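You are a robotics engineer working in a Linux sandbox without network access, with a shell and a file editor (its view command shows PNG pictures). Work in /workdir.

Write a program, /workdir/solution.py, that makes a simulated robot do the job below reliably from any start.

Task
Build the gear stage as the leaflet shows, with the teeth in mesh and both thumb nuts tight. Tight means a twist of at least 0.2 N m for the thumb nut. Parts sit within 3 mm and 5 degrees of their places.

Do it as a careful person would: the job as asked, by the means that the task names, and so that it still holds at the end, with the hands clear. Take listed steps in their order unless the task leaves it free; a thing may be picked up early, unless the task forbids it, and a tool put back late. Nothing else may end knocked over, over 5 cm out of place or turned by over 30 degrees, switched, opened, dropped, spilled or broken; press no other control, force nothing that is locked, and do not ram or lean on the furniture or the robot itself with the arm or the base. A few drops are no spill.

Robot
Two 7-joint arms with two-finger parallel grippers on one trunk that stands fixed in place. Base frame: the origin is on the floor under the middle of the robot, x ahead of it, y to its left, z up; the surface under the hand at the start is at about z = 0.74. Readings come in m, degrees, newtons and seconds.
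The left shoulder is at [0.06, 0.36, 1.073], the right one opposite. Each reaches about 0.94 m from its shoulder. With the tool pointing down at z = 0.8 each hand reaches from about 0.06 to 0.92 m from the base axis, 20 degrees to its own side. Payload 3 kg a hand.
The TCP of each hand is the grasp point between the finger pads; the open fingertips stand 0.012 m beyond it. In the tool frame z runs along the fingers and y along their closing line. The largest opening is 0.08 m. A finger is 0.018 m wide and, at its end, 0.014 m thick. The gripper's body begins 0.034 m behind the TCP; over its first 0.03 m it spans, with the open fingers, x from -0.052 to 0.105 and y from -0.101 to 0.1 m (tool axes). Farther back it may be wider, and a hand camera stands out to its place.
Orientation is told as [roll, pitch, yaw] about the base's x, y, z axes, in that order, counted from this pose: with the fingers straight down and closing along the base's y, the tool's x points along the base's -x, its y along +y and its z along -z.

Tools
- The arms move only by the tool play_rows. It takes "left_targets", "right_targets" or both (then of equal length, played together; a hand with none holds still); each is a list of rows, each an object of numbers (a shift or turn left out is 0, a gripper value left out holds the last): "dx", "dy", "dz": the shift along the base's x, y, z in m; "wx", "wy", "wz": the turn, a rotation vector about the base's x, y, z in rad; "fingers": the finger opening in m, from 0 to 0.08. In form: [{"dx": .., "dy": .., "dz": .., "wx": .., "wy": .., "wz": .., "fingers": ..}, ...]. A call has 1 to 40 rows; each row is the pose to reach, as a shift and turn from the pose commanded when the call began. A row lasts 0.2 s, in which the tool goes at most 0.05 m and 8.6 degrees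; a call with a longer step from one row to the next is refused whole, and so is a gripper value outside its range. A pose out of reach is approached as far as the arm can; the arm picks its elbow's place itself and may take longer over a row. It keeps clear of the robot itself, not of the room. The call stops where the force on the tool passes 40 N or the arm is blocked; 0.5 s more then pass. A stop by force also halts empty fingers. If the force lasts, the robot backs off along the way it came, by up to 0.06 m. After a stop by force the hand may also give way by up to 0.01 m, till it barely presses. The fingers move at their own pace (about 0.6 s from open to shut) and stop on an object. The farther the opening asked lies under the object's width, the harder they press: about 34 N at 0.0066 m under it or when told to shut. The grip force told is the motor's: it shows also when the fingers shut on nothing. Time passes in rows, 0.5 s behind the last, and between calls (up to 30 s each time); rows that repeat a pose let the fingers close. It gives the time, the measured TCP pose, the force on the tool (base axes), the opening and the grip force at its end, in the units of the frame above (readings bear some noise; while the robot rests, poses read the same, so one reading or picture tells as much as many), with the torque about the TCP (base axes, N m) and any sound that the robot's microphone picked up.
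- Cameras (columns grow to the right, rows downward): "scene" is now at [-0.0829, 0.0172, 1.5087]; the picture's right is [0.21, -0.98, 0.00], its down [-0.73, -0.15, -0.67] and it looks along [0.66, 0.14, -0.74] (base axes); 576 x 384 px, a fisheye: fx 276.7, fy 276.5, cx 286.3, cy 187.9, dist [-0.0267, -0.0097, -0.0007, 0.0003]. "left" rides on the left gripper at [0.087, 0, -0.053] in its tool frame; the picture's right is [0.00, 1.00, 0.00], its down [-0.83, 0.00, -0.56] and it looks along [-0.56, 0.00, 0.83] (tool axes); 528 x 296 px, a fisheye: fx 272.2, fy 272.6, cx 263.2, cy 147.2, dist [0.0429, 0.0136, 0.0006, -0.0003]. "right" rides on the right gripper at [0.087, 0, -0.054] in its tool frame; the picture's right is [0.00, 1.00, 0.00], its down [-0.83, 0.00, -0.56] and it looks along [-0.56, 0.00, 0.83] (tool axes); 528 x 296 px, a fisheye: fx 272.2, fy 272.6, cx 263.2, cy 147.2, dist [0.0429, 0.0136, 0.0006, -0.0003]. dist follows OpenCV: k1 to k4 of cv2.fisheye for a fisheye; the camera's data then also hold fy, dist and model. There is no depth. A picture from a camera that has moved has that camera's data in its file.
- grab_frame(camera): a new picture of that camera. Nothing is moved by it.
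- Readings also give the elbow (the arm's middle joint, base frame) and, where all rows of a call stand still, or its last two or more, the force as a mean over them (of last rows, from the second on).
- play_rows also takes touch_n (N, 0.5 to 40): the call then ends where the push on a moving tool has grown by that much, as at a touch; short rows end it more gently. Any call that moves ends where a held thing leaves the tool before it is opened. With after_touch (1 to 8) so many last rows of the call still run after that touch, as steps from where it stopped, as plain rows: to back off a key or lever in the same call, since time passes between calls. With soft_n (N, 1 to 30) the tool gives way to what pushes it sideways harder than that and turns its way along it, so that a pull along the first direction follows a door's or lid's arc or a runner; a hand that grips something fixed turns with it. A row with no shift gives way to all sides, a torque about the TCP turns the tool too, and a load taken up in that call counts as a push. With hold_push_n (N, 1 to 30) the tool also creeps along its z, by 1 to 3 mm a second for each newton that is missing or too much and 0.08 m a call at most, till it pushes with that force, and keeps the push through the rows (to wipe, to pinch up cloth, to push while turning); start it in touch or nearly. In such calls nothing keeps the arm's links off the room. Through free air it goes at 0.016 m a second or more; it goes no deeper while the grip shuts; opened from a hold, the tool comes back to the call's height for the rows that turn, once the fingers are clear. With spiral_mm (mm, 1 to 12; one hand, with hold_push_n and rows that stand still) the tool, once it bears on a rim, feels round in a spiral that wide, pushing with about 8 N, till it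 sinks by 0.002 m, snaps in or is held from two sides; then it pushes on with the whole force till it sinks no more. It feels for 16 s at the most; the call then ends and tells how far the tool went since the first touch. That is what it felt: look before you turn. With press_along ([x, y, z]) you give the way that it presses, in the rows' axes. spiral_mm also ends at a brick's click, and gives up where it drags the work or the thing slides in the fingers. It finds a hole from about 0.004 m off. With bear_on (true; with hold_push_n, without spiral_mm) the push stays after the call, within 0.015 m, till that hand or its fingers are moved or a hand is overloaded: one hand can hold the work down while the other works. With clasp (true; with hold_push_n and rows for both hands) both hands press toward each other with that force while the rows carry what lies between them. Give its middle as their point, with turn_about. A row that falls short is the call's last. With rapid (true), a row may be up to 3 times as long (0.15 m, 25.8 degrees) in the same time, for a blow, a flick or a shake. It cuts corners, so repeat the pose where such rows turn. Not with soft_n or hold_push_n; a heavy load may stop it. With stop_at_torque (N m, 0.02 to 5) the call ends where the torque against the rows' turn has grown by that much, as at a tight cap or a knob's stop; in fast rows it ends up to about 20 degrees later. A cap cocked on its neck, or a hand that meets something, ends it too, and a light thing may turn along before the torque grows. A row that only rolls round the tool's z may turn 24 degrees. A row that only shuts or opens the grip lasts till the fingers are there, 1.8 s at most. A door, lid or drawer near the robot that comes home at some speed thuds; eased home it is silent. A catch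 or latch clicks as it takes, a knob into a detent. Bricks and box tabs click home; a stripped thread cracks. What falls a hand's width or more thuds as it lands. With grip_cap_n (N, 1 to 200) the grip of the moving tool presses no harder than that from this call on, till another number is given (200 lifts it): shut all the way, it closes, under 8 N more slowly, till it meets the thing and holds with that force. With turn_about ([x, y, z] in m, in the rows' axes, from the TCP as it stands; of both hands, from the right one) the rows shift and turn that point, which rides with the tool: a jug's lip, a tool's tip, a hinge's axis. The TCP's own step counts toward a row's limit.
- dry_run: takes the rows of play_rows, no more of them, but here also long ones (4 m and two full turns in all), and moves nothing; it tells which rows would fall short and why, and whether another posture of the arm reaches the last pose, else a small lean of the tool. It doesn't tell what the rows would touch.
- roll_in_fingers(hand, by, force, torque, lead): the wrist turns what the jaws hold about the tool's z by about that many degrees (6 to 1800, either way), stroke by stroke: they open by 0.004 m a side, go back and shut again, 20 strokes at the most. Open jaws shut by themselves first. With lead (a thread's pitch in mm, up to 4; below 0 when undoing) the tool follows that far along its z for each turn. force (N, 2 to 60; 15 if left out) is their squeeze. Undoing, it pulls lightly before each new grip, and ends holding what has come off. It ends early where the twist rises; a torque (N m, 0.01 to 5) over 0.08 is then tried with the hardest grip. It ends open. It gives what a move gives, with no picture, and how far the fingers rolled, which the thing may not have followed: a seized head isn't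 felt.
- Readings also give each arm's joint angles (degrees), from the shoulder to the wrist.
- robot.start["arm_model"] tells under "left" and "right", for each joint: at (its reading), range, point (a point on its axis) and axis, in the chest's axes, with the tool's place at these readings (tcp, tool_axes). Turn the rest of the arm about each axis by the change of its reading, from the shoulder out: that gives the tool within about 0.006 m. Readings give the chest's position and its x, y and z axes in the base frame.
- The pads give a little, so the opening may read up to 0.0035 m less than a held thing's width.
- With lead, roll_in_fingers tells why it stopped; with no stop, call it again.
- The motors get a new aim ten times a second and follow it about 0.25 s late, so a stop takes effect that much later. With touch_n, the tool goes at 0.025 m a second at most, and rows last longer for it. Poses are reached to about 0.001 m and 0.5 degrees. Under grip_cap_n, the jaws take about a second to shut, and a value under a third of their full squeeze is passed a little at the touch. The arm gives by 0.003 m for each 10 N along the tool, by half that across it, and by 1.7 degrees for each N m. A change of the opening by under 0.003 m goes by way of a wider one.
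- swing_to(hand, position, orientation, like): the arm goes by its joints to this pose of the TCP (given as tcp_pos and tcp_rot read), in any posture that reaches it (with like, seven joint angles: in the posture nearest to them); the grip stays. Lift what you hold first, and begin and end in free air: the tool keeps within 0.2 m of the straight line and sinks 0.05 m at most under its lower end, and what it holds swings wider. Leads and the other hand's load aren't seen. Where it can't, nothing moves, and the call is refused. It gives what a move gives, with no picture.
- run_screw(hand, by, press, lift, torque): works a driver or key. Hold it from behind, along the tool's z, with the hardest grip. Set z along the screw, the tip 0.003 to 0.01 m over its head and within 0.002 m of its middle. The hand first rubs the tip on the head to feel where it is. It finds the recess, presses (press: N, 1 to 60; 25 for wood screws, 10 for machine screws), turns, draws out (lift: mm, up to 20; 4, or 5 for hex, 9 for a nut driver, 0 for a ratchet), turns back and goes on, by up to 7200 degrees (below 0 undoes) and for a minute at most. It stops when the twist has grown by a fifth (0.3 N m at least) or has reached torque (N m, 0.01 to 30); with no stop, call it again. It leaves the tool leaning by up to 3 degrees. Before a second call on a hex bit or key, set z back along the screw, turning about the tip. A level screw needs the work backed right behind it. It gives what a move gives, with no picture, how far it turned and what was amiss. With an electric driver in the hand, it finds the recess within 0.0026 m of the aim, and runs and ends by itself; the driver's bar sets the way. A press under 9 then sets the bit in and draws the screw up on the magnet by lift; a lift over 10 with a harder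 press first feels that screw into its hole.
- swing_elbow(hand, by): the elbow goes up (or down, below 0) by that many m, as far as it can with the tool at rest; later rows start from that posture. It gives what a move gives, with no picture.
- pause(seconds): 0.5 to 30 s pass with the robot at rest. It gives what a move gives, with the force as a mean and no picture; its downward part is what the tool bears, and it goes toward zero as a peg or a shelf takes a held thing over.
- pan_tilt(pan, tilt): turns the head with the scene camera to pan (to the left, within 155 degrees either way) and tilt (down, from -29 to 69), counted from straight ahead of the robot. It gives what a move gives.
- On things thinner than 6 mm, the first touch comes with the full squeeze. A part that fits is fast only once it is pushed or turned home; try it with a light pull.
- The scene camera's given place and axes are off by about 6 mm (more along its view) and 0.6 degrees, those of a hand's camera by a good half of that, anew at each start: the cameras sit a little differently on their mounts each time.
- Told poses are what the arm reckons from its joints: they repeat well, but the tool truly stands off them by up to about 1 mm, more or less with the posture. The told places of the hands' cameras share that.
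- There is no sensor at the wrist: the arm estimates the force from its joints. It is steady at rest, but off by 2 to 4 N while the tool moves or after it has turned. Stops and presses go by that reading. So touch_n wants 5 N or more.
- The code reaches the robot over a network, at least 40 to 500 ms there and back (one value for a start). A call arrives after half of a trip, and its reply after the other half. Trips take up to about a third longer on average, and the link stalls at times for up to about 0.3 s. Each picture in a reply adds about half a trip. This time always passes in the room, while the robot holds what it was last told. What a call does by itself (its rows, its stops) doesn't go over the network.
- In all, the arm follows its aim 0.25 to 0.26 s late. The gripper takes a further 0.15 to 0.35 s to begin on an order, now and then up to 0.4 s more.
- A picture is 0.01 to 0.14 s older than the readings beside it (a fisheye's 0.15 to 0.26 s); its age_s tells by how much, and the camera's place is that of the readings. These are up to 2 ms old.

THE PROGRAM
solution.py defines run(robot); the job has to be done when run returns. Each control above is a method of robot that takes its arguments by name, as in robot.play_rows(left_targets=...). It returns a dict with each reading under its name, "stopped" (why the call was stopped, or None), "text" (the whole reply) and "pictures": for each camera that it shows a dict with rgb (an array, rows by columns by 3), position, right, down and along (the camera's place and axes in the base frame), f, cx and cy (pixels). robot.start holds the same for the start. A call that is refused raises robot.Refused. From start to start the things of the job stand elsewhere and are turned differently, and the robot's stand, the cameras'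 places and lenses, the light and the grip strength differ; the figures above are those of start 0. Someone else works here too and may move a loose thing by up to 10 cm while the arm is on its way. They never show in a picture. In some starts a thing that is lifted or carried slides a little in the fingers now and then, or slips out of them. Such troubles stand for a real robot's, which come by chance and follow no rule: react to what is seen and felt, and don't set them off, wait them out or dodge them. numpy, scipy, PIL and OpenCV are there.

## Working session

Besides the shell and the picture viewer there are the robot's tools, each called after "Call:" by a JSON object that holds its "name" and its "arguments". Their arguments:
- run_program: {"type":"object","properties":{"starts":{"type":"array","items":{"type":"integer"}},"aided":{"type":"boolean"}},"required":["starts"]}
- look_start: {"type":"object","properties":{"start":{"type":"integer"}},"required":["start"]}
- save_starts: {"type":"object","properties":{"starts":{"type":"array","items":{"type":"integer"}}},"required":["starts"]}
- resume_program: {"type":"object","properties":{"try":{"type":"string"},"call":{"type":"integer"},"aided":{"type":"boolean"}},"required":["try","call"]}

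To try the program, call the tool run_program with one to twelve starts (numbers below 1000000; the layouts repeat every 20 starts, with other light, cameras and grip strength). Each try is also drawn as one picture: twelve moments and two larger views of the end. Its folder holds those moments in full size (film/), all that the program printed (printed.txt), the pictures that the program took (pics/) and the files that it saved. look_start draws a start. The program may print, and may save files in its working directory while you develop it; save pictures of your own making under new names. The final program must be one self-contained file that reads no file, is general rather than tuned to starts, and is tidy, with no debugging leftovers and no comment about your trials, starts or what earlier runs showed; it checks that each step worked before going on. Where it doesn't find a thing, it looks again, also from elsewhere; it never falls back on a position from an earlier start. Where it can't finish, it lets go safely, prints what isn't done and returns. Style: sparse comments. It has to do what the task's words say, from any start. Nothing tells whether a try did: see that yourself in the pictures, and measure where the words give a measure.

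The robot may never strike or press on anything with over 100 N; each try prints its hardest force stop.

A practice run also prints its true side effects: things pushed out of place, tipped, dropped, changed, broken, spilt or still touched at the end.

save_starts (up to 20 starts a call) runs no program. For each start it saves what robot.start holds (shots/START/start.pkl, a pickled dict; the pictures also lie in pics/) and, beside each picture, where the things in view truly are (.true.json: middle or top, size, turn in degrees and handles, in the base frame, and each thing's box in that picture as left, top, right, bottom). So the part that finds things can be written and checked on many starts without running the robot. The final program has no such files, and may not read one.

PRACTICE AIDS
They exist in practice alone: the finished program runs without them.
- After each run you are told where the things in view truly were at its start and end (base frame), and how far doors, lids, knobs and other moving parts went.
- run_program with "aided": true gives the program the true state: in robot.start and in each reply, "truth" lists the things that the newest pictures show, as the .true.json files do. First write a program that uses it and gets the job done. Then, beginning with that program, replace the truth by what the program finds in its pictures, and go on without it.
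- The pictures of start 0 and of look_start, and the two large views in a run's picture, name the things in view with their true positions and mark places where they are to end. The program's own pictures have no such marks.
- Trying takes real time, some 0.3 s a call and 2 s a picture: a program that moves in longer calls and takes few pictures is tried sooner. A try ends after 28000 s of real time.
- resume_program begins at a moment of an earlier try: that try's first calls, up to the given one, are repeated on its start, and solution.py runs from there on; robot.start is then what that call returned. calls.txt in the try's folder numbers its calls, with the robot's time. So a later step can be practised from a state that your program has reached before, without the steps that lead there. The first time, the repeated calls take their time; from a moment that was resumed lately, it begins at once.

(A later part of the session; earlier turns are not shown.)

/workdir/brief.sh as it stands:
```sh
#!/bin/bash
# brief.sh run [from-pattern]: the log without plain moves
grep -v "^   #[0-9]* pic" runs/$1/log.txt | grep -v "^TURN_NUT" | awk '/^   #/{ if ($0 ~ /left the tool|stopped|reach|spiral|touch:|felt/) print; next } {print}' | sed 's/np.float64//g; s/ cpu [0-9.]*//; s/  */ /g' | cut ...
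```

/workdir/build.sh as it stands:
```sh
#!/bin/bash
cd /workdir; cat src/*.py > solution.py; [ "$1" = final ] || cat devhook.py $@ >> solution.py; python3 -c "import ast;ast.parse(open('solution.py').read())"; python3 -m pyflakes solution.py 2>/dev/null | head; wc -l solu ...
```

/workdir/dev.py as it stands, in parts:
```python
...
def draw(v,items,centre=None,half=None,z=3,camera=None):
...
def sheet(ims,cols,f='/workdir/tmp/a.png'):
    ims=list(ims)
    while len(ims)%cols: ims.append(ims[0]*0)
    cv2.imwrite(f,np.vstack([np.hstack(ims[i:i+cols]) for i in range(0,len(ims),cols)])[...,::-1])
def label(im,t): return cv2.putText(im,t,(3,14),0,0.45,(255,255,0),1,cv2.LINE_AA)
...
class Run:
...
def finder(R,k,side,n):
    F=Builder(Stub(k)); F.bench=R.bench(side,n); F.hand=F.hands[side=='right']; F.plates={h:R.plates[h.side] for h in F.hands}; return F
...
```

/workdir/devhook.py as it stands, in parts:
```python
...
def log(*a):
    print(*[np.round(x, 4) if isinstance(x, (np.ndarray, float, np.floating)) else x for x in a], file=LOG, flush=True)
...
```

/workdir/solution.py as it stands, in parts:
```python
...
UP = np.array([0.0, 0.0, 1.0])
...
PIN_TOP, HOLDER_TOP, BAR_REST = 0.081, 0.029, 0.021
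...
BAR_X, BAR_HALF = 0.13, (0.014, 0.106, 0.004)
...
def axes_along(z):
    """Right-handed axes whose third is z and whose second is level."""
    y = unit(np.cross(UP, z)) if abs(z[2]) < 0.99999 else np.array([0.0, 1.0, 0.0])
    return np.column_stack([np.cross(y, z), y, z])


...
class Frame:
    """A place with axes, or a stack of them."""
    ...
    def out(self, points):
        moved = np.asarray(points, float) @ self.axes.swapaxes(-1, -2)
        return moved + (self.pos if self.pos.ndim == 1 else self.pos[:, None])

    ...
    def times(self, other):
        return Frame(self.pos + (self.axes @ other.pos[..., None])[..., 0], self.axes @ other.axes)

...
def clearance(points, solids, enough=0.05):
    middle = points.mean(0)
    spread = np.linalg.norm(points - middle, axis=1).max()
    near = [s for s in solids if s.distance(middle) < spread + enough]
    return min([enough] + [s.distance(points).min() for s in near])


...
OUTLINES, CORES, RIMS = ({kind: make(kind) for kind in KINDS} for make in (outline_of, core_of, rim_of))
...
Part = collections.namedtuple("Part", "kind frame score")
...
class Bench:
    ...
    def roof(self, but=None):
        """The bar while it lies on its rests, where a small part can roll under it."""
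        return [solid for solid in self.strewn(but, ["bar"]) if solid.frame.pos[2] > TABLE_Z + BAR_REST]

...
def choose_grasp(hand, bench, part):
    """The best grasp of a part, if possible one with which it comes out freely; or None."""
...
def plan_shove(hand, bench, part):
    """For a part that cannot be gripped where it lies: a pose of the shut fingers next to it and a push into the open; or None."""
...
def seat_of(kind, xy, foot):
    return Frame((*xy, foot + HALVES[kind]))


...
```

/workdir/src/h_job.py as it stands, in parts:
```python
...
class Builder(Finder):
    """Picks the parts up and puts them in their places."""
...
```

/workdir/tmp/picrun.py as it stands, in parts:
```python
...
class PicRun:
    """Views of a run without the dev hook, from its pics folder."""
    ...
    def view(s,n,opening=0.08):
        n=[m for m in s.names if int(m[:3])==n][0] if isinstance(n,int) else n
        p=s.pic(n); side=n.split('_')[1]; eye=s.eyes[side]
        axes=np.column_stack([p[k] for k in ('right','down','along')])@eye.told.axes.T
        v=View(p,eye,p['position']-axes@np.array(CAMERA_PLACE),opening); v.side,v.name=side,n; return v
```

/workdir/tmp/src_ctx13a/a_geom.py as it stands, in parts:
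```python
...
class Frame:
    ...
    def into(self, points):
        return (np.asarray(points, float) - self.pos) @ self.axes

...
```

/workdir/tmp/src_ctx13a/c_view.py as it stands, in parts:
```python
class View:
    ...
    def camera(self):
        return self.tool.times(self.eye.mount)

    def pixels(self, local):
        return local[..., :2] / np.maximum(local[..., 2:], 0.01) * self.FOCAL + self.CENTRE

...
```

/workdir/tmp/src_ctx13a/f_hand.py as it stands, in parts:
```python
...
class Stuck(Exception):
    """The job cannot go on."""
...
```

Call:
{"name": "run_program", "arguments": {"starts": [121,122,127,130,133], "aided": true}}

```text
start 121: the program ran to its end; ended at 878 s after 491 calls; force stops 0; side effects: none; picture: runs/048_start121/film.png
truly, at the start (base frame, m): axle pin middle [0.54, 0.09, 0.778], turned -90.0 degrees; axle pin middle [0.54, 0.14, 0.778], turned -90.0 degrees; axle pin middle [0.54, 0.19, 0.778], turned -90.0 degrees; brass pinion middle [0.581, -0.124, 0.754], turned 164.0 degrees; double gear middle [0.528, 0.335, 0.75], turned 57.0 degrees; output gear middle [0.311, -0.374, 0.759], turned 25.0 degrees; short spacer middle [0.644, -0.318, 0.745], turned -13.0 degrees; short spacer middle [0.543, 0.055, 0.754], turned 39.0 degrees; long spacer middle [0.446, 0.083, 0.76], turned -54.0 degrees; bridge bar middle [0.535, -0.08, 0.765], turned -90.0 degrees; thumb nut middle [0.54, -0.221, 0.757], turned -173.0 degrees; thumb nut middle [0.281, -0.128, 0.748], turned -47.0 degrees; gear plate middle [0.405, -0.08, 0.79], turned -90.0 degrees; gear kit board middle [0.455, -0.08, 0.754], turned -90.0 degrees; gear stage leaflet middle [0.739, -0.045, 0.873], turned -87.0 degrees
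truly, at the end (base frame, m): axle pin middle [0.405, -0.038, 0.792], turned -106.0 degrees; axle pin middle [0.405, -0.08, 0.792], turned -91.0 degrees; axle pin middle [0.405, -0.123, 0.792], turned -104.0 degrees; brass pinion middle [0.405, -0.038, 0.782], turned 106.0 degrees; double gear middle [0.405, -0.081, 0.787], turned 31.0 degrees; output gear middle [0.405, -0.122, 0.798], turned 15.0 degrees; long spacer middle [0.405, -0.038, 0.798], turned -54.0 degrees; bridge bar middle [0.405, -0.081, 0.814], turned -90.0 degrees; thumb nut middle [0.405, 0.008, 0.833], turned -173.0 degrees; thumb nut middle [0.405, -0.168, 0.833], turned -47.0 degrees
(short spacer under the bar)
output gear: the way was not free (out of reach)
(uncover short spacer)
The gear stage is built.
t 878 calls 491 pics 128 cpu 107 mem 585

start 122: the program ran to its end; ended at 985 s after 531 calls; force stops 0; side effects: none; picture: runs/048_start122/film.png
truly, at the start (base frame, m): axle pin middle [0.69, 0.19, 0.778], turned -90.0 degrees; axle pin middle [0.69, 0.24, 0.778], turned -90.0 degrees; axle pin middle [0.69, 0.29, 0.778], turned -90.0 degrees; brass pinion middle [0.748, -0.056, 0.753], turned -104.0 degrees; double gear middle [0.612, 0.286, 0.759], turned 33.0 degrees; output gear middle [0.482, -0.211, 0.759], turned -40.0 degrees; short spacer middle [0.62, -0.291, 0.754], turned 81.0 degrees; short spacer middle [0.468, -0.005, 0.754], turned -24.0 degrees; long spacer middle [0.735, 0.336, 0.76], turned -17.0 degrees; bridge bar middle [0.685, 0.02, 0.765], turned -90.0 degrees; thumb nut middle [0.741, -0.179, 0.757], turned 175.0 degrees; thumb nut middle [0.456, -0.093, 0.752], turned -95.0 degrees; gear plate middle [0.555, 0.02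, 0.79], turned -90.0 degrees; gear kit board middle [0.605, 0.02, 0.754], turned -90.0 degrees; gear stage leaflet middle [0.913, 0.087, 0.873], turned -79.0 degrees
truly, at the end (base frame, m): axle pin middle [0.555, 0.062, 0.792], turned -105.0 degrees; axle pin middle [0.555, 0.02, 0.792], turned -121.0 degrees; axle pin middle [0.555, -0.023, 0.792], turned -78.0 degrees; brass pinion middle [0.555, 0.062, 0.782], turned -104.0 degrees; double gear middle [0.555, 0.02, 0.787], turned 8.0 degrees; output gear middle [0.555, -0.023, 0.798], turned -24.0 degrees; short spacer middle [0.555, 0.019, 0.803], turned -22.0 degrees; long spacer middle [0.555, 0.062, 0.798], turned -34.0 degrees; bridge bar middle [0.555, 0.02, 0.814], turned -90.0 degrees; thumb nut middle [0.555, 0.108, 0.833], turned 177.0 degrees; thumb nut middle [0.555, -0.068, 0.833], turned -106.0 degrees
(short spacer under the bar)
(uncover short spacer)
The gear stage is built.
t 985 calls 531 pics 128 cpu 101 mem 596

start 127: the program ran to its end; ended at 876 s after 545 calls; force stops 0; side effects: none; picture: runs/048_start127/film.png
truly, at the start (base frame, m): axle pin middle [0.59, 0.19, 0.778], turned -90.0 degrees; axle pin middle [0.59, 0.24, 0.778], turned -90.0 degrees; axle pin middle [0.59, 0.29, 0.778], turned -90.0 degrees; brass pinion middle [0.632, 0.146, 0.754], turned -170.0 degrees; double gear middle [0.445, 0.228, 0.759], turned -56.0 degrees; output gear middle [0.404, -0.245, 0.759], turned -144.0 degrees; short spacer middle [0.523, -0.051, 0.754], turned -176.0 degrees; short spacer middle [0.545, 0.18, 0.754], turned 55.0 degrees; long spacer middle [0.566, 0.352, 0.751], turned 140.0 degrees; bridge bar middle [0.585, 0.02, 0.765], turned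 -90.0 degrees; thumb nut middle [0.59, -0.308, 0.752], turned 66.0 degrees; thumb nut middle [0.328, -0.12, 0.748], turned -114.0 degrees; gear stage leaflet middle [0.798, -0.051, 0.873], turned -85.0 degrees; gear plate middle [0.455, 0.02, 0.79], turned -90.0 degrees; gear kit board middle [0.505, 0.02, 0.754], turned -90.0 degrees
truly, at the end (base frame, m): axle pin middle [0.455, 0.062, 0.792], turned -120.0 degrees; axle pin middle [0.455, 0.02, 0.792], turned -105.0 degrees; axle pin middle [0.455, -0.022, 0.792], turned -90.0 degrees; brass pinion middle [0.455, 0.062, 0.782], turned 73.0 degrees; double gear middle [0.455, 0.02, 0.787], turned -69.0 degrees; output gear middle [0.455, -0.023, 0.798], turned -114.0 degrees; short spacer middle [0.455, 0.02, 0.803], turned -159.0 degrees; long spacer middle [0.455, 0.062, 0.798], turned 125.0 degrees; bridge bar middle [0.454, 0.021, 0.814], turned -90.0 degrees; thumb nut middle [0.455, 0.108, 0.833], turned 75.0 degrees; thumb nut middle [0.455, -0.068, 0.833], turned -114.0 degrees
(short spacer under the bar)
pinion: the pinion is not in the fingers
(uncover short spacer)
nut: the nut is not in the fingers
The gear stage is built.
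t 876 calls 545 pics 145 cpu 110 mem 611

start 130: the program ran to its end; ended at 788 s after 436 calls; force stops 0; side effects: none; picture: runs/048_start130/film.png
truly, at the start (base frame, m): axle pin middle [0.54, 0.09, 0.778], turned -90.0 degrees; axle pin middle [0.54, 0.14, 0.778], turned -90.0 degrees; axle pin middle [0.54, 0.19, 0.778], turned -90.0 degrees; brass pinion middle [0.488, -0.244, 0.754], turned -44.0 degrees; double gear middle [0.307, 0.118, 0.758], turned -104.0 degrees; output gear middle [0.464, -0.367, 0.759], turned -172.0 degrees; short spacer middle [0.318, -0.075, 0.754], turned 116.0 degrees; short spacer middle [0.336, -0.38, 0.754], turned -132.0 degrees; long spacer middle [0.579, -0.073, 0.76], turned -77.0 degrees; bridge bar middle [0.535, -0.08, 0.765], turned -90.0 degrees; thumb nut middle [0.58, -0.288, 0.757], turned 167.0 degrees; thumb nut middle [0.57, -0.383, 0.757], turned -136.0 degrees; gear plate middle [0.405, -0.08, 0.79], turned -90.0 degrees; gear kit board middle [0.455, -0.08, 0.754], turned -90.0 degrees; gear stage leaflet middle [0.759, -0.078, 0.873], turned -89.0 degrees
truly, at the end (base frame, m): axle pin middle [0.405, -0.038, 0.792], turned -105.0 degrees; axle pin middle [0.405, -0.08, 0.792], turned -90.0 degrees; axle pin middle [0.405, -0.122, 0.792], turned -105.0 degrees; brass pinion middle [0.405, -0.037, 0.782], turned 3.0 degrees; double gear middle [0.405, -0.08, 0.787], turned -165.0 degrees; output gear middle [0.405, -0.122, 0.798], turned -142.0 degrees; short spacer middle [0.405, -0.08, 0.803], turned -10.0 degrees; long spacer middle [0.404, -0.038, 0.798], turned -93.0 degrees; bridge bar middle [0.405, -0.08, 0.814], turned -90.0 degrees; thumb nut middle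 [0.405, 0.008, 0.833], turned 167.0 degrees; thumb nut middle [0.405, -0.168, 0.833], turned -136.0 degrees
(short spacer under the bar)
(uncover short spacer)
The gear stage is built.
t 788 calls 436 pics 119 cpu 98 mem 620

start 133: the program ran to its end; ended at 795 s after 468 calls; force stops 0; side effects: none; picture: runs/048_start133/film.png
truly, at the start (base frame, m): axle pin middle [0.64, 0.09, 0.778], turned -90.0 degrees; axle pin middle [0.64, 0.14, 0.778], turned -90.0 degrees; axle pin middle [0.64, 0.19, 0.778], turned -90.0 degrees; brass pinion middle [0.649, 0.247, 0.751], turned -179.0 degrees; double gear middle [0.484, 0.25, 0.757], turned -62.0 degrees; output gear middle [0.549, -0.474, 0.75], turned -113.0 degrees; short spacer middle [0.594, -0.202, 0.754], turned 166.0 degrees; short spacer middle [0.434, -0.082, 0.754], turned 179.0 degrees; long spacer middle [0.388, -0.095, 0.751], turned -14.0 degrees; bridge bar middle [0.635, -0.08, 0.765], turned -90.0 degrees; thumb nut middle [0.688, -0.375, 0.757], turned 170.0 degrees; thumb nut middle [0.524, -0.265, 0.757], turned -123.0 degrees; gear stage leaflet middle [0.852, -0.177, 0.873], turned -91.0 degrees; gear kit board middle [0.555, -0.08, 0.754], turned -90.0 degrees; gear plate middle [0.505, -0.08, 0.79], turned -90.0 degrees
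truly, at the end (base frame, m): axle pin middle [0.505, -0.038, 0.792], turned -76.0 degrees; axle pin middle [0.505, -0.08, 0.792], turned -75.0 degrees; axle pin middle [0.505, -0.123, 0.792], turned -143.0 degrees; brass pinion middle [0.505, -0.038, 0.782], turned 90.0 degrees; double gear middle [0.505, -0.08, 0.787], turned -92.0 degrees; output gear middle [0.505, -0.122, 0.798], turned -89.0 degrees; short spacer middle [0.505, -0.08, 0.803], turned 140.0 degrees; long spacer middle [0.506, -0.038, 0.798], turned -89.0 degrees; bridge bar middle [0.506, -0.08, 0.814], turned -90.0 degrees; thumb nut middle [0.505, 0.008, 0.833], turned 171.0 degrees; thumb nut middle [0.505, -0.168, 0.833], turned -124.0 degrees
(short spacer under the bar)
(uncover short spacer)
The gear stage is built.
t 795 calls 468 pics 125 cpu 99 mem 598
```

```bash
cd /workdir && cat > d_pinsonly.py <<'E'

_install = Builder.install
def install(s, kind, seats):
    if kind != 'pin': raise Stuck('(test ends after the pins)')
    return _install(s, kind, seats)
Builder.install = install
_uncover = Builder.uncover
def uncover(s, kind):
    log('UNCOVER', kind); print('(uncover %s)' % kind); return _uncover(s, kind)
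Builder.uncover = uncover
E
./build.sh d_pinsonly.py; grep -n -E '#(21[0-9]|3[5-9][0-9]) ' runs/047_start121/log.txt | cut -c1-150 | sed -n '1,8p;38,62p'
```

```text
2049 solution.py
300:   #210 t378 l {'touch_n': 13} [0.4057, -0.0811, 0.808] [0.2, -0.3, -45.0] 0.0093 [-1.7, 1.6, 6.8] q3 5.0 ez 1.3149 
301:   #211 t380 l  [0.4056, -0.081, 0.8081] [0.2, -0.4, -45.0] 0.0203 [0.4, -0.5, -1.6] q3 5.0 ez 1.3149 
302:   #212 t381 l  [0.4057, -0.0809, 0.8604] [0.2, -0.4, -45.0] 0.0203 [0.9, 0.0, -1.5] q3 6.1 ez 1.3401 
303:   #213 pic 63 left
307:   #214 t384 l  [0.2787, -0.1055, 0.8357] [-0.1, 0.0, -44.8] 0.0796 [-0.6, -1.3, 1.5] q3 9.3 ez 1.346 
308:   #215 pic 64 left
309:   #216 t387 l  [0.2832, -0.1063, 0.8353] [0.1, -0.1, -135.2] 0.0796 [1.0, -0.1, 1.0] q3 25.7 ez 1.3409 
310:   #217 t388 l  [0.2834, -0.1062, 0.8354] [0.1, -0.1, -134.9] 0.0796 [0.9, -0.3, 1.4] q3 25.7 ez 1.3409 
540:   #377 t696 l  [0.3441, 0.2004, 0.9293] [0.1, 12.4, 44.9] 0.0796 [-1.3, -1.1, -2.3] q3 16.1 ez 1.395 
541:   #378 pic 121 left
542:   #379 t698 l  [0.5847, 0.2016, 0.9293] [0.3, 12.5, 45.0] 0.0796 [-2.4, 1.7, -1.5] q3 11.4 ez 1.3592 
543:   #380 t699 l  [0.5841, 0.2011, 0.9292] [0.1, 12.3, 44.9] 0.0796 [-1.8, 1.5, -2.3] q3 11.4 ez 1.3601 
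544:   #381 pic 122 left
545:   #382 t702 l  [0.5856, -0.0094, 0.9294] [0.3, 12.2, 45.0] 0.0796 [-0.3, -0.5, -2.8] q3 15.7 ez 1.3159 
546:   #383 pic 123 left
547:   #384 t704 l  [0.3452, -0.0094, 0.9291] [0.1, 12.3, 45.0] 0.0796 [-0.8, -2.1, -2.8] q3 25.2 ez 1.3901 
548:   #385 pic 124 left
557:   #386 t717 l  [0.3494, 0.7496, 1.0604] [-0.3, 0.3, -0.3] 0.0796 [-1.5, 0.4, -1.8] q3 -44.2 ez 1.394 
558:   #387 t718 l  [0.3501, 0.7504, 1.0601] [0.0, 0.3, -0.1] 0.0796 [-2.1, -0.5, -2.2] q3 -44.1 ez 1.394 
559:   #388 t722 r  [0.5375, -0.1179, 0.8653] [0.0, 0.3, 0.1] 0.08 [-2.2, -2.4, 1.2] q3 8.7 ez 1.3508 
560:   #389 t723 r  [0.5371, -0.1188, 0.8652] [0.2, 0.2, 0.1] 0.08 [-3.3, -0.3, 1.0] q3 8.8 ez 1.351 
561:   #390 pic 125 right
562:   #391 t727 r  [0.517, -0.1074, 0.865] [0.2, 0.3, 120.2] 0.08 [-2.1, 1.2, -0.5] q3 27.8 ez 1.3521 
563:   #392 pic 126 right
568:   #393 t743 r  [0.4804, -0.1477, 0.8329] [-0.1, 0.1, 150.4] 0.0 [-2.9, -0.3, -0.2] q3 31.1 ez 1.356 
569:   #394 t744 r  [0.4802, -0.1477, 0.7926] [0.1, 0.4, 150.1] 0.0 [-3.3, 0.0, 2.0] q3 24.6 ez 1.3338 
570:   #395 t747 r {'touch_n': 8} [0.4803, -0.1473, 0.7622] [0.1, 0.4, 150.1] 0.0 [-1.1, 0.9, 0.3] q3 19.7 ez 1.3149 
571:   #396 t749 r {'touch_n': 12} [0.4918, -0.1271, 0.7624] [0.1, 0.4, 150.1] 0.0 [0.5, -1.6, -1.0] q3 20.5 ez 1.3089 
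572:   #397 t750 r  [0.4898, -0.1295, 0.7622] [0.0, 0.3, 150.1] 0.0 [-0.4, 0.1, -0.4] q3 19.5 ez 1.3101 
573:   #398 t752 r  [0.4894, -0.1303, 0.8643] [0.0, 0.4, 150.1] 0.0 [0.7, 0.7, -3.0] q3 33.3 ez 1.365 
576:   #399 t753 r  [0.5212, -0.0964, 0.8652] [0.3, 0.2, 150.1] 0.08 [-0.2, -0.5, -1.2] q3 31.7 ez 1.3469 
```

Call:
{"name": "resume_program", "arguments": {"try": "047_start121", "call": 387, "aided": true}}

```text
start 121: the program ran to its end; ended at 1496 s after 402 calls; force stops 0; side effects: none; picture: runs/049_start121/film.png
truly, at the start (base frame, m): axle pin middle [0.54, 0.09, 0.778], turned -90.0 degrees; axle pin middle [0.54, 0.14, 0.778], turned -90.0 degrees; axle pin middle [0.54, 0.19, 0.778], turned -90.0 degrees; brass pinion middle [0.581, -0.124, 0.754], turned 164.0 degrees; double gear middle [0.528, 0.335, 0.75], turned 57.0 degrees; output gear middle [0.311, -0.374, 0.759], turned 25.0 degrees; short spacer middle [0.644, -0.318, 0.745], turned -13.0 degrees; short spacer middle [0.543, 0.055, 0.754], turned 39.0 degrees; long spacer middle [0.446, 0.083, 0.76], turned -54.0 degrees; bridge bar middle [0.535, -0.08, 0.765], turned -90.0 degrees; thumb nut middle [0.54, -0.221, 0.757], turned -173.0 degrees; thumb nut middle [0.281, -0.128, 0.748], turned -47.0 degrees; gear plate middle [0.405, -0.08, 0.79], turned -90.0 degrees; gear kit board middle [0.455, -0.08, 0.754], turned -90.0 degrees; gear stage leaflet middle [0.739, -0.045, 0.873], turned -87.0 degrees
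truly, at the end (base frame, m): axle pin middle [0.405, -0.038, 0.792], turned 147.0 degrees; axle pin middle [0.405, -0.122, 0.792], turned 107.0 degrees; axle pin middle [0.405, -0.08, 0.792], turned -90.0 degrees; brass pinion middle [0.581, -0.124, 0.754], turned 164.0 degrees; double gear middle [0.528, 0.335, 0.75], turned 57.0 degrees; output gear middle [0.311, -0.374, 0.759], turned 25.0 degrees; short spacer middle [0.644, -0.318, 0.745], turned -13.0 degrees; short spacer middle [0.543, 0.055, 0.754], turned 39.0 degrees; long spacer middle [0.446, 0.083, 0.76], turned -54.0 degrees; bridge bar middle [0.415, 0.2, 0.753], turned -90.0 degrees; thumb nut middle [0.54, -0.221, 0.757], turned -173.0 degrees; thumb nut middle [0.281, -0.128, 0.748], turned -47.0 degrees
(uncover pin)
Stopped: (test ends after the pins). Not in place: pinion, short spacer, double gear, output gear, long spacer, short spacer, bar, nut, nut.
t 1496 calls 402 pics 139 cpu 132 mem 605
```

```bash
cd /workdir && ./brief.sh 049_start121 170 | grep -v '^SCAN pin *$' | grep -E 'ATTEMPT|GRASP|TROUBLE|SHOVE|UNCOVER|DONE|AGAIN|#|0\.5[0-4][0-9]* -0\.1[0-3]|bar' | head -50; for k in 121 122 127 130 133; do grep -B6 -A1 UNCOVER runs/048_start$k/log.txt | grep -v '#' | cut -c1-140; done
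```

```text
ATTEMPT pin t 794.3
DONE pin
ATTEMPT pin t 990.2
DONE pin
ATTEMPT pin t 997.0
UNCOVER pin
SCAN bar 
 bar 0.58 [ 0.534 -0.0802 0.765 ] lean 0 err [-1. -0.2 -0. ] tilt 0
FIT_STANDING bar 1 0.6944 [-0.5769 0.3042 0.0217] err [-1.6 0.1 0. ] tilt 0
CHOOSE_GRASP right bar 0.1356 True [0. 0. 0.006] 0.042 [ 0.534 -0.0802 0.771 ] [-0. -0. 90.2923]
 #331 t1352 r {'touch_n': 6} [0.414, 0.1993, 0.7611] [0.0, 0.2, 90.4] 0.0278 [1.3, -3.0, 2.3] q3 34.4 ez 1.2039 stopped in row 7 (right hand): the force on the tool chang
SCAN bar 
 bar 0.70 [0.4137 0.1994 0.753 ] lean 0 err [-1.3 -0.6 -0. ] tilt 0
FIT_STANDING bar 1 0.7776 [-0.413 0.1691 0.0069] err [-1.7 -0.4 0. ] tilt 0
AGAIN pin
ATTEMPT pin t 1361.7
 pin 0.26 [ 0.5245 -0.1204 0.7542] lean 90 err [0.5 0.6 0.2] tilt 90 
 pin 0.49 [ 0.5243 -0.1207 0.7542] lean 90 err [0.3 0.3 0.2] tilt 90
CHOOSE_GRASP right pin 1.3178 False [0.002 0. 0.008] 0.072 [ 0.5234 -0.1189 0.7622] [ 0. 0. 116.3478]
 #377 t1446 r {'touch_n': 6} [0.4148, -0.2787, 0.7621] [-0.1, 0.3, 105.1] 0.0571 [-1.4, 3.3, -1.3] q3 14.3 ez 1.3442 stopped in row 7 (right hand): the force on the tool 
AGAIN pin
ATTEMPT pin t 1449.5
CHOOSE_GRASP right pin -0.1004 False [0.0031 0. 0.0181] 0.024 [ 0.4283 -0.2739 0.7649] [-0. 45. 11.1738]
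 #394 t1479 r {'touch_n': 8} [0.4159, -0.1223, 0.806] [-0.3, -44.9, -179.8] 0.0087 [1.7, -0.9, 0.8] q3 37.0 ez 1.2859 stopped in row 9 (right hand): the force on the tool
DONE pin
      short spacer 0.15 [ 0.4053 -0.0385  0.8063] lean 8 err [-123.7   38.5   52.3] tilt 0 cpu 0.5
FIT_STANDING long spacer 2 0.1082 [  0.0571  -0.0342 -14.1713] err [-0.4 -0.3  7.8] tilt 0 cpu 0.1
FIT_STANDING short spacer 2 0.1423 [  0.3566  -0.4276 -13.7038] err [-124.1   38.3   46.8] tilt 0 cpu 0.1
SCAN short spacer cpu 0.4
UNCOVER short spacer
FIT_STANDING short spacer 2 0.2026 [-0.2985 -0.0273 -7.4767] err [-121.8   31.8   53. ] tilt 0 cpu 0.1
FIT_STANDING short spacer 2 -0.1072 [ 0.3841 -0.3886  8.0545] err [-121.   -10.5   57.6] tilt 0 cpu 0.1
FIT_STANDING short spacer 3 -0.0443 [-0.4496 -0.6485 -0.7207] err [-121.7  -52.8   59.8] tilt 0 cpu 0.1
FIT_STANDING short spacer 4 -0.2924 [ 0.0052 -0.9178  3.3425] err [-121.6   76.9   64.8] tilt 0 cpu 0.1
FIT_STANDING short spacer 4 -0.2744 [0.2625 0.4625 4.8636] err [-120.9  -97.7   66.4] tilt 0 cpu 0.1
SCAN short spacer cpu 2.3
UNCOVER short spacer
      short spacer 0.24 [0.4548 0.0625 0.8127] lean 0 err [-125.2   58.5   58.7] tilt 0 cpu 0.3
FIT_STANDING long spacer 2 0.1735 [ -0.0562   0.5771 -12.5903] err [-0.3  0.5  9.4] tilt 0 cpu 0.1
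FIT_STANDING short spacer 2 0.1274 [-0.1681  0.5242 -1.6934] err [-125.4   58.5   58.8] tilt 0 cpu 0.1
SCAN short spacer cpu 0.3
UNCOVER short spacer
FIT_STANDING short spacer 3 0.1541 [-0.5072 -0.1037 -0.8243] err [-121.4   40.4   59.7] tilt 0 cpu 0.1
FIT_STANDING short spacer 2 -0.1421 [ 0.343 -0.705  7.012] err [-120.4   -2.2   56.5] tilt 0 cpu 0.0
FIT_STANDING short spacer 2 -0.0207 [-0.5207 -0.8815 -1.73  ] err [-121.1  -44.4   58.8] tilt 0 cpu 0.0
FIT_STANDING short spacer 3 -0.2695 [0.7814 0.0159 5.7966] err [-120.3   86.5   67.3] tilt 0 cpu 0.1
FIT_STANDING short spacer 3 -0.3103 [ 0.2271 -0.3024  6.4493] err [-120.1  -89.8   67.9] tilt 0 cpu 0.1
SCAN short spacer cpu 1.8
UNCOVER short spacer
FIT_STANDING short spacer 2 0.1377 [-0.2095 -0.5191 -5.3764] err [-127.6   50.4   55.1] tilt 0 cpu 0.1
FIT_STANDING short spacer 2 -0.1269 [ 0.4122 -0.2326  7.4865] err [-127.     8.7   57. ] tilt 0 cpu 0.0
FIT_STANDING short spacer 3 -0.0565 [ 0.349   0.8863 -3.0243] err [-127.1  -32.2   57.5] tilt 0 cpu 0.1
FIT_STANDING short spacer 3 -0.2963 [0.3993 0.8424 5.5905] err [-127.    97.8   67.1] tilt 0 cpu 0.1
FIT_STANDING short spacer 3 -0.2782 [-0.2161 -0.1586  7.6432] err [-127.7  -79.2   69.1] tilt 0 cpu 0.1
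SCAN short spacer cpu 2.1
UNCOVER short spacer
```

```bash
cd /workdir && export PYTHONPATH=$PYTHONPATH:.:tmp && cat > tmp/t121b.py <<'E'
from dev import *
R=Run('047_start121'); F=finder(R,121,'right',2); B=F.bench
bar=Part('bar',B.board.times(seat_of('bar',(BAR_X,0),BAR_REST)),1.0)
for x in (0.5227,0.505,0.495,0.48):
    pin=Part('pin',Frame((x,-0.1202,0.7542),axes_along(np.array([np.cos(np.radians(27)),np.sin(np.radians(27)),0]))),0.3)
    B.loose=[bar,pin]
    g=choose_grasp(F.hand,B,pin); c=clearance(pin.frame.out(RIMS['pin'])+0.01*UP,B.roof(pin))
    sh=plan_shove(F.hand,B,pin)
    print(x,g and round(g.cost,2),round(c,4),sh and sh[1])
print(clearance(bar.frame.out(RIMS['bar'])+0.01*UP,B.roof(bar)), plan_shove(F.hand,B,bar))
E
python3 tmp/t121b.py; ./build.sh final; cp solution.py tmp/final_v3.py; python3 -m pyflakes solution.py 2>&1 | head; awk 'length>135' solution.py | wc -l; grep -n -i -E 'truth|open\(|start [0-9]|debug|todo|trial' solution.py; grep -n '#' solution.py
```

```text
0.5227 None -0.0032 None
0.505 0.87 -0.0032 None
0.495 0.61 -0.0027 [-0.    0.05  0.  ]
0.48 1.07 0.0123 [-0.   -0.02  0.  ]
0.05 ((array([ 0.56, -0.08,  0.77]), array([ 0.  ,  0.  , -0.17])), array([-0.02,  0.  ,  0.  ]))
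1963 solution.py
python3.13: No module named pyflakes
0
15:# The kit as it is laid out: origin on the table under the middle of the gear plate, y toward the motor label.
27:# Round parts as tiers of (radius, bottom, top, teeth) about their middle, and the radius of the bore.
38:# For a hold from above: the height of the TCP over the part's middle, and the width between the pads.
42:# Colours as ranges of log(red / green), log(blue / green) and green.
591:    # A standing pin mirrors the ground and has no colour of its own.
614:        # A lying pin shows a band of gleams rather than an outline.
693:        # The bar's roll hardly shows, so lying flat is preferred.
732:        # A nut on its side looks much the same at several headings.
962:# How much wider than a part the fingers open, and what each gap costs.
965:# Looks as (slant of the line of sight, pitch of the tool, distance), the best first.
1336:# The leaflet's steps: a kind of part, the places along the plate that take one, and the height of its foot there.
1346:# Sideways shifts with which a part that does not go in feels for its way.
1760:                # Tooth stands on tooth: turn a little, and ease away from the other gear, since the pins have play.
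1832:            # The fingers bear the most twist on a flat of the knurl, so short turns try every phase.
1883:            # The twist can shift the plate.
```

Call:
{"name": "run_program", "arguments": {"starts": [146,147,148,149,150,151]}}

```text
start 146: the program ran to its end; ended at 862 s after 490 calls; force stops 0; side effects: none; picture: runs/050_start146/film.png
truly, at the start (base frame, m): axle pin middle [0.59, 0.04, 0.778], turned -90.0 degrees; axle pin middle [0.59, 0.09, 0.778], turned -90.0 degrees; axle pin middle [0.59, 0.14, 0.778], turned -90.0 degrees; brass pinion middle [0.42, 0.193, 0.753], turned 136.0 degrees; double gear middle [0.669, 0.169, 0.755], turned -41.0 degrees; output gear middle [0.478, -0.364, 0.759], turned -46.0 degrees; short spacer middle [0.386, -0.063, 0.754], turned 54.0 degrees; short spacer middle [0.539, -0.234, 0.754], turned 158.0 degrees; long spacer middle [0.674, -0.028, 0.748], turned -91.0 degrees; bridge bar middle [0.585, -0.13, 0.765], turned -90.0 degrees; thumb nut middle [0.637, -0.35, 0.757], turned -7.0 degrees; thumb nut middle [0.354, -0.267, 0.75], turned 46.0 degrees; gear plate middle [0.455, -0.13, 0.79], turned -90.0 degrees; gear kit board middle [0.505, -0.13, 0.754], turned -90.0 degrees; gear stage leaflet middle [0.821, -0.133, 0.873], turned -83.0 degrees
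truly, at the end (base frame, m): axle pin middle [0.454, -0.087, 0.792], turned -91.0 degrees; axle pin middle [0.454, -0.13, 0.792], turned -121.0 degrees; axle pin middle [0.453, -0.172, 0.792], turned -172.0 degrees; brass pinion middle [0.454, -0.087, 0.782], turned 103.0 degrees; double gear middle [0.453, -0.13, 0.787], turned -98.0 degrees; output gear middle [0.453, -0.172, 0.798], turned -24.0 degrees; short spacer middle [0.453, -0.13, 0.803], turned 172.0 degrees; long spacer middle [0.454, -0.087, 0.798], turned -39.0 degrees; bridge bar middle [0.453, -0.129, 0.814], turned -91.0 degrees; thumb nut middle [0.452, -0.218, 0.826], turned -33.0 degrees; thumb nut middle [0.455, -0.042, 0.826], turned 30.0 degrees
A nut is tight, at 0.33 N m.
A nut is tight, at 0.27 N m.
The gear stage is built.

start 147: the program ran to its end; ended at 1067 s after 561 calls; force stops 0; side effects: none; picture: runs/050_start147/film.png
truly, at the start (base frame, m): axle pin middle [0.59, 0.19, 0.778], turned -90.0 degrees; axle pin middle [0.59, 0.24, 0.778], turned -90.0 degrees; axle pin middle [0.59, 0.29, 0.778], turned -90.0 degrees; brass pinion middle [0.632, 0.146, 0.754], turned -170.0 degrees; double gear middle [0.445, 0.228, 0.759], turned -56.0 degrees; output gear middle [0.404, -0.245, 0.759], turned -144.0 degrees; short spacer middle [0.523, -0.051, 0.754], turned -176.0 degrees; short spacer middle [0.545, 0.18, 0.754], turned 55.0 degrees; long spacer middle [0.566, 0.352, 0.751], turned 140.0 degrees; bridge bar middle [0.585, 0.02, 0.765], turned -90.0 degrees; thumb nut middle [0.59, -0.308, 0.752], turned 66.0 degrees; thumb nut middle [0.328, -0.12, 0.748], turned -114.0 degrees; gear stage leaflet middle [0.798, -0.051, 0.873],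 turned -85.0 degrees; gear plate middle [0.455, 0.02, 0.79], turned -90.0 degrees; gear kit board middle [0.505, 0.02, 0.754], turned -90.0 degrees
truly, at the end (base frame, m): axle pin middle [0.455, 0.062, 0.792], turned -105.0 degrees; axle pin middle [0.455, 0.019, 0.792], turned -121.0 degrees; axle pin middle [0.454, -0.023, 0.792], turned -88.0 degrees; brass pinion middle [0.455, 0.062, 0.782], turned 141.0 degrees; double gear middle [0.455, 0.019, 0.787], turned -64.0 degrees; output gear middle [0.455, -0.023, 0.798], turned -130.0 degrees; long spacer middle [0.455, 0.062, 0.798], turned 126.0 degrees; bridge bar middle [0.455, 0.019, 0.814], turned -91.0 degrees; thumb nut middle [0.456, 0.107, 0.826], turned 53.0 degrees; thumb nut middle [0.454, -0.069, 0.826], turned -113.0 degrees
short spacer: the short spacer is not in the fingers
nut: the nut is not in the fingers
nut: the nut is not in the fingers
A nut is tight, at 0.27 N m.
A nut is tight, at 0.30 N m.
The gear stage is built.

start 148: the program ran to its end; ended at 879 s after 464 calls; force stops 0; side effects: none; picture: runs/050_start148/film.png
truly, at the start (base frame, m): axle pin middle [0.64, 0.09, 0.778], turned -90.0 degrees; axle pin middle [0.64, 0.14, 0.778], turned -90.0 degrees; axle pin middle [0.64, 0.19, 0.778], turned -90.0 degrees; brass pinion middle [0.389, 0.048, 0.745], turned 30.0 degrees; double gear middle [0.466, 0.193, 0.759], turned 45.0 degrees; output gear middle [0.396, -0.346, 0.756], turned -55.0 degrees; short spacer middle [0.376, -0.061, 0.745], turned 153.0 degrees; short spacer middle [0.512, -0.372, 0.754], turned 147.0 degrees; long spacer middle [0.596, 0.041, 0.76], turned -85.0 degrees; bridge bar middle [0.635, -0.08, 0.765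], turned -90.0 degrees; thumb nut middle [0.705, -0.059, 0.75], turned -79.0 degrees; thumb nut middle [0.547, -0.301, 0.757], turned 122.0 degrees; gear plate middle [0.505, -0.08, 0.79], turned -90.0 degrees; gear kit board middle [0.555, -0.08, 0.754], turned -90.0 degrees
truly, at the end (base frame, m): axle pin middle [0.506, -0.038, 0.792], turned -92.0 degrees; axle pin middle [0.504, -0.08, 0.792], turned -123.0 degrees; axle pin middle [0.503, -0.122, 0.792], turned -92.0 degrees; brass pinion middle [0.506, -0.038, 0.782], turned -22.0 degrees; double gear middle [0.504, -0.08, 0.787], turned 28.0 degrees; output gear middle [0.503, -0.122, 0.798], turned -86.0 degrees; short spacer middle [0.503, -0.122, 0.782], turned 166.0 degrees; long spacer middle [0.506, -0.038, 0.798], turned -101.0 degrees; bridge bar middle [0.505, -0.08, 0.814], turned -92.0 degrees; thumb nut middle [0.507, 0.008, 0.826], turned -105.0 degrees; thumb nut middle [0.502, -0.168, 0.826], turned 99.0 degrees
A nut is tight, at 0.31 N m.
A nut is tight, at 0.29 N m.
The gear stage is built.

start 149: the program ran to its end; ended at 704 s after 432 calls; force stops 0; side effects: none; picture: runs/050_start149/film.png
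truly, at the start (base frame, m): axle pin middle [0.54, 0.19, 0.778], turned -90.0 degrees; axle pin middle [0.54, 0.24, 0.778], turned -90.0 degrees; axle pin middle [0.54, 0.29, 0.778], turned -90.0 degrees; brass pinion middle [0.289, 0.152, 0.745], turned -64.0 degrees; double gear middle [0.685, 0.267, 0.75], turned 10.0 degrees; output gear middle [0.361, -0.229, 0.759], turned 69.0 degrees; short spacer middle [0.569, -0.257, 0.754], turned -14.0 degrees; short spacer middle [0.494, -0.297, 0.754], turned -117.0 degrees; long spacer middle [0.275, -0.124, 0.751], turned -93.0 degrees; bridge bar middle [0.535, 0.02, 0.765], turned -90.0 degrees; thumb nut middle [0.333, -0.042, 0.757], turned 151.0 degrees; thumb nut middle [0.494, -0.345, 0.748], turned -167.0 degrees; gear kit board middle [0.455, 0.02, 0.754], turned -90.0 degrees; gear plate middle [0.405, 0.02, 0.79], turned -90.0 degrees; gear stage leaflet middle [0.775, -0.021, 0.873], turned -98.0 degrees
truly, at the end (base frame, m): axle pin middle [0.404, 0.062, 0.792], turned -75.0 degrees; axle pin middle [0.404, 0.02, 0.792], turned -60.0 degrees; axle pin middle [0.403, -0.023, 0.792], turned -89.0 degrees; brass pinion middle [0.404, 0.062, 0.782], turned -29.0 degrees; double gear middle [0.403, 0.02, 0.787], turned -20.0 degrees; output gear middle [0.403, -0.022, 0.798], turned 43.0 degrees; short spacer middle [0.404, 0.02, 0.803], turned -113.0 degrees; long spacer middle [0.404, 0.062, 0.798], turned -77.0 degrees; bridge bar middle [0.403, 0.019, 0.814], turned -91.0 degrees; thumb nut middle [0.403, -0.068, 0.826], turned 130.0 degrees; thumb nut middle [0.404, 0.108, 0.826], turned 173.0 degrees
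A nut is tight, at 0.30 N m.
A nut is tight, at 0.28 N m.
The gear stage is built.

start 150: the program ran to its end; ended at 902 s after 427 calls; force stops 1, the hardest at 40 N; side effects: none; picture: runs/050_start150/film.png
truly, at the start (base frame, m): axle pin middle [0.54, 0.09, 0.778], turned -90.0 degrees; axle pin middle [0.54, 0.14, 0.778], turned -90.0 degrees; axle pin middle [0.54, 0.19, 0.778], turned -90.0 degrees; brass pinion middle [0.488, -0.244, 0.754], turned -44.0 degrees; double gear middle [0.307, 0.118, 0.758], turned -104.0 degrees; output gear middle [0.464, -0.367, 0.759], turned -172.0 degrees; short spacer middle [0.318, -0.075, 0.754], turned 116.0 degrees; short spacer middle [0.336, -0.38, 0.754], turned -132.0 degrees; long spacer middle [0.579, -0.073, 0.76], turned -77.0 degrees; bridge bar middle [0.535, -0.08, 0.765], turned -90.0 degrees; thumb nut middle [0.58, -0.288, 0.757], turned 167.0 degrees; thumb nut middle [0.57, -0.383, 0.757], turned -136.0 degrees; gear plate middle [0.405, -0.08, 0.79], turned -90.0 degrees; gear kit board middle [0.455, -0.08, 0.754], turned -90.0 degrees; gear stage leaflet middle [0.759, -0.077, 0.873], turned -89.0 degrees
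truly, at the end (base frame, m): axle pin middle [0.405, -0.038, 0.792], turned -91.0 degrees; axle pin middle [0.404, -0.08, 0.792], turned -120.0 degrees; axle pin middle [0.404, -0.122, 0.792], turned -166.0 degrees; brass pinion middle [0.405, -0.037, 0.782], turned 4.0 degrees; double gear middle [0.404, -0.08, 0.787], turned -165.0 degrees; output gear middle [0.404, -0.122, 0.798], turned -142.0 degrees; short spacer middle [0.404, -0.122, 0.782], turned 131.0 degrees; short spacer middle [0.404, -0.08, 0.803], turned -141.0 degrees; long spacer middle [0.405, -0.037, 0.798], turned -93.0 degrees; bridge bar middle [0.405, -0.079, 0.814], turned -90.0 degrees; thumb nut middle [0.405, 0.008, 0.826], turned 145.0 degrees; thumb nut middle [0.404, -0.168, 0.826], turned -158.0 degrees
A nut is tight, at 0.32 N m.
A nut is tight, at 0.23 N m.
The gear stage is built.

start 151: the program ran to its end; ended at 759 s after 445 calls; force stops 0; side effects: none; picture: runs/050_start151/film.png
truly, at the start (base frame, m): axle pin middle [0.69, 0.19, 0.778], turned -90.0 degrees; axle pin middle [0.69, 0.24, 0.778], turned -90.0 degrees; axle pin middle [0.69, 0.29, 0.778], turned -90.0 degrees; brass pinion middle [0.621, 0.333, 0.754], turned 25.0 degrees; double gear middle [0.468, 0.051, 0.759], turned 86.0 degrees; output gear middle [0.679, -0.151, 0.759], turned -56.0 degrees; short spacer middle [0.607, -0.285, 0.754], turned 23.0 degrees; short spacer middle [0.436, -0.045, 0.745], turned -91.0 degrees; long spacer middle [0.765, -0.035, 0.748], turned -90.0 degrees; bridge bar middle [0.685, 0.02, 0.765], turned -90.0 degrees; thumb nut middle [0.701, -0.24, 0.757], turned 91.0 degrees; thumb nut middle [0.564, -0.339, 0.748], turned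 -149.0 degrees; gear plate middle [0.555, 0.02, 0.79], turned -90.0 degrees; gear kit board middle [0.605, 0.02, 0.754], turned -90.0 degrees; gear stage leaflet middle [0.91, 0.008, 0.873], turned -83.0 degrees
truly, at the end (base frame, m): axle pin middle [0.555, 0.063, 0.792], turned -105.0 degrees; axle pin middle [0.554, 0.021, 0.792], turned -121.0 degrees; axle pin middle [0.553, -0.021, 0.792], turned -92.0 degrees; brass pinion middle [0.555, 0.063, 0.782], turned 2.0 degrees; double gear middle [0.554, 0.021, 0.787], turned 56.0 degrees; output gear middle [0.553, -0.021, 0.798], turned -37.0 degrees; short spacer middle [0.554, 0.021, 0.803], turned 41.0 degrees; short spacer middle [0.553, -0.022, 0.782], turned -76.0 degrees; long spacer middle [0.555, 0.063, 0.798], turned -99.0 degrees; bridge bar middle [0.555, 0.022, 0.814], turned -91.0 degrees; thumb nut middle [0.556, 0.109, 0.826], turned 67.0 degrees; thumb nut middle [0.552, -0.067, 0.826], turned -174.0 degrees
A nut is tight, at 0.32 N m.
A nut is tight, at 0.28 N m.
The gear stage is built.
```

View /workdir/runs/050_start147/film.png

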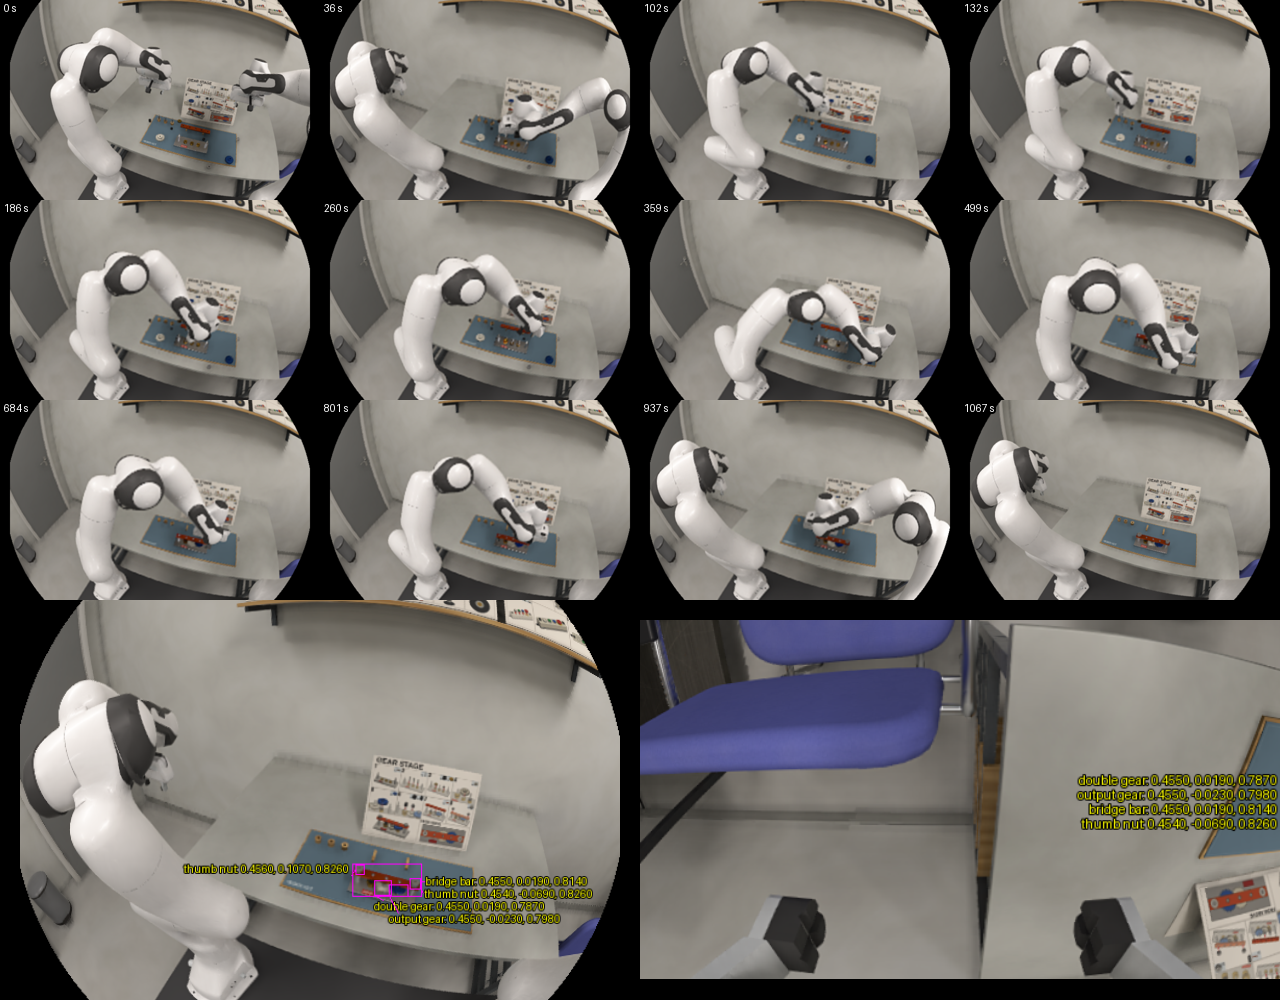

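```bash
cd /workdir; ls runs/050_start150 runs/050_start150/film | head -40; grep -i -n -E 'stop|force' runs/050_start150/calls.txt | head; cat runs/050_start150/printed.txt
```

```text
runs/050_start150:
calls.txt
film
film.png
pics
printed.txt
solution.py

runs/050_start150/film:
00_0s.png
01_23s.png
02_66s.png
03_118s.png
04_167s.png
05_209s.png
06_292s.png
07_365s.png
08_506s.png
09_627s.png
10_817s.png
11_902s.png
A nut is tight, at 0.32 N m.
A nut is tight, at 0.23 N m.
The gear stage is built.
```

```bash
cd /workdir && export PYTHONPATH=$PYTHONPATH:.:tmp && cat tmp/picrun.py | head -40; ls runs/050_start147/pics | tail -8; cat runs/050_start147/pics/$(ls runs/050_start147/pics | grep json | tail -1)
```

```text
from dev import *
from PIL import Image
class PicRun:
    """Views of a run without the dev hook, from its pics folder."""
    def __init__(s,d):
        s.d='/workdir/runs/'+d+'/pics/'; s.names=sorted(os.path.basename(f)[:-4] for f in glob.glob(s.d+'*.png') if 'scene' not in f and not os.path.basename(f).startswith('000'))
        s.eyes={}
        for n in s.names[:2]: s.eyes[n.split('_')[1]]=Eye(s.pic(n))
    def pic(s,n):
        j=json.load(open(s.d+n+'.json')); j=j.get('camera',j) if isinstance(j.get('camera'),dict) else j
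        p={k:(np.array(v) if isinstance(v,list) else v) for k,v in j.items()}; p['rgb']=np.array(Image.open(s.d+n+'.png').convert('RGB')); return p
    def view(s,n,opening=0.08):
        n=[m for m in s.names if int(m[:3])==n][0] if isinstance(n,int) else n
        p=s.pic(n); side=n.split('_')[1]; eye=s.eyes[side]
        axes=np.column_stack([p[k] for k in ('right','down','along')])@eye.told.axes.T
        v=View(p,eye,p['position']-axes@np.array(CAMERA_PLACE),opening); v.side,v.name=side,n; return v
608_right.json
608_right.png
610_right.json
610_right.png
611_right.json
611_right.png
613_right.json
613_right.png
{"position": [0.3786, 0.062, 0.9709], "right": [-0.4988, 0.8668, -0.0008], "down": [0.7153, 0.4122, 0.5642], "along": [0.4893, 0.2809, -0.8257], "f": 272.2, "cx": 263.2, "cy": 147.2, "fy": 272.6, "dist": [0.0429, 0.0136, 0.0006, -0.0003], "model": "fisheye", "age_s": 0.211}
```

```bash
cd /workdir && export PYTHONPATH=$PYTHONPATH:.:tmp && cat > tmp/ends.py <<'E'
from picrun import *
# usage: run start:x:y ... ; the most slanted of the last close views, and the view before the bar is fetched
run=sys.argv[1]; ims=[]
for a in sys.argv[2:]:
    k,x,y=a.split(':'); R=PicRun('%s_start%s'%(run,k)); c=np.array([float(x),float(y),0.795])
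    V=[R.view(n) for n in R.names[-16:]]
    def side(v):
        d=v.camera.pos-c; u=v.pixels(v.camera.into(c))
        return abs(d[0])/np.linalg.norm(d)-2*max(np.linalg.norm(d)-0.2,0)-(np.abs(u-v.CENTRE).max()>150)
    for v in sorted(V,key=side)[-2:]:
        h=int(300*0.115/np.linalg.norm(v.camera.pos-c)); im=cv2.resize(draw(v,[],c,h,z=2),(380,380)); ims.append(label(im,'%s %s'%(k,v.name)))
sheet(ims,4)
E
python3 tmp/ends.py 050 146:.455:-.13 147:.455:.02 148:.505:-.08 149:.405:.02 150:.405:-.08 151:.555:.02
```

```text
(no output)
```

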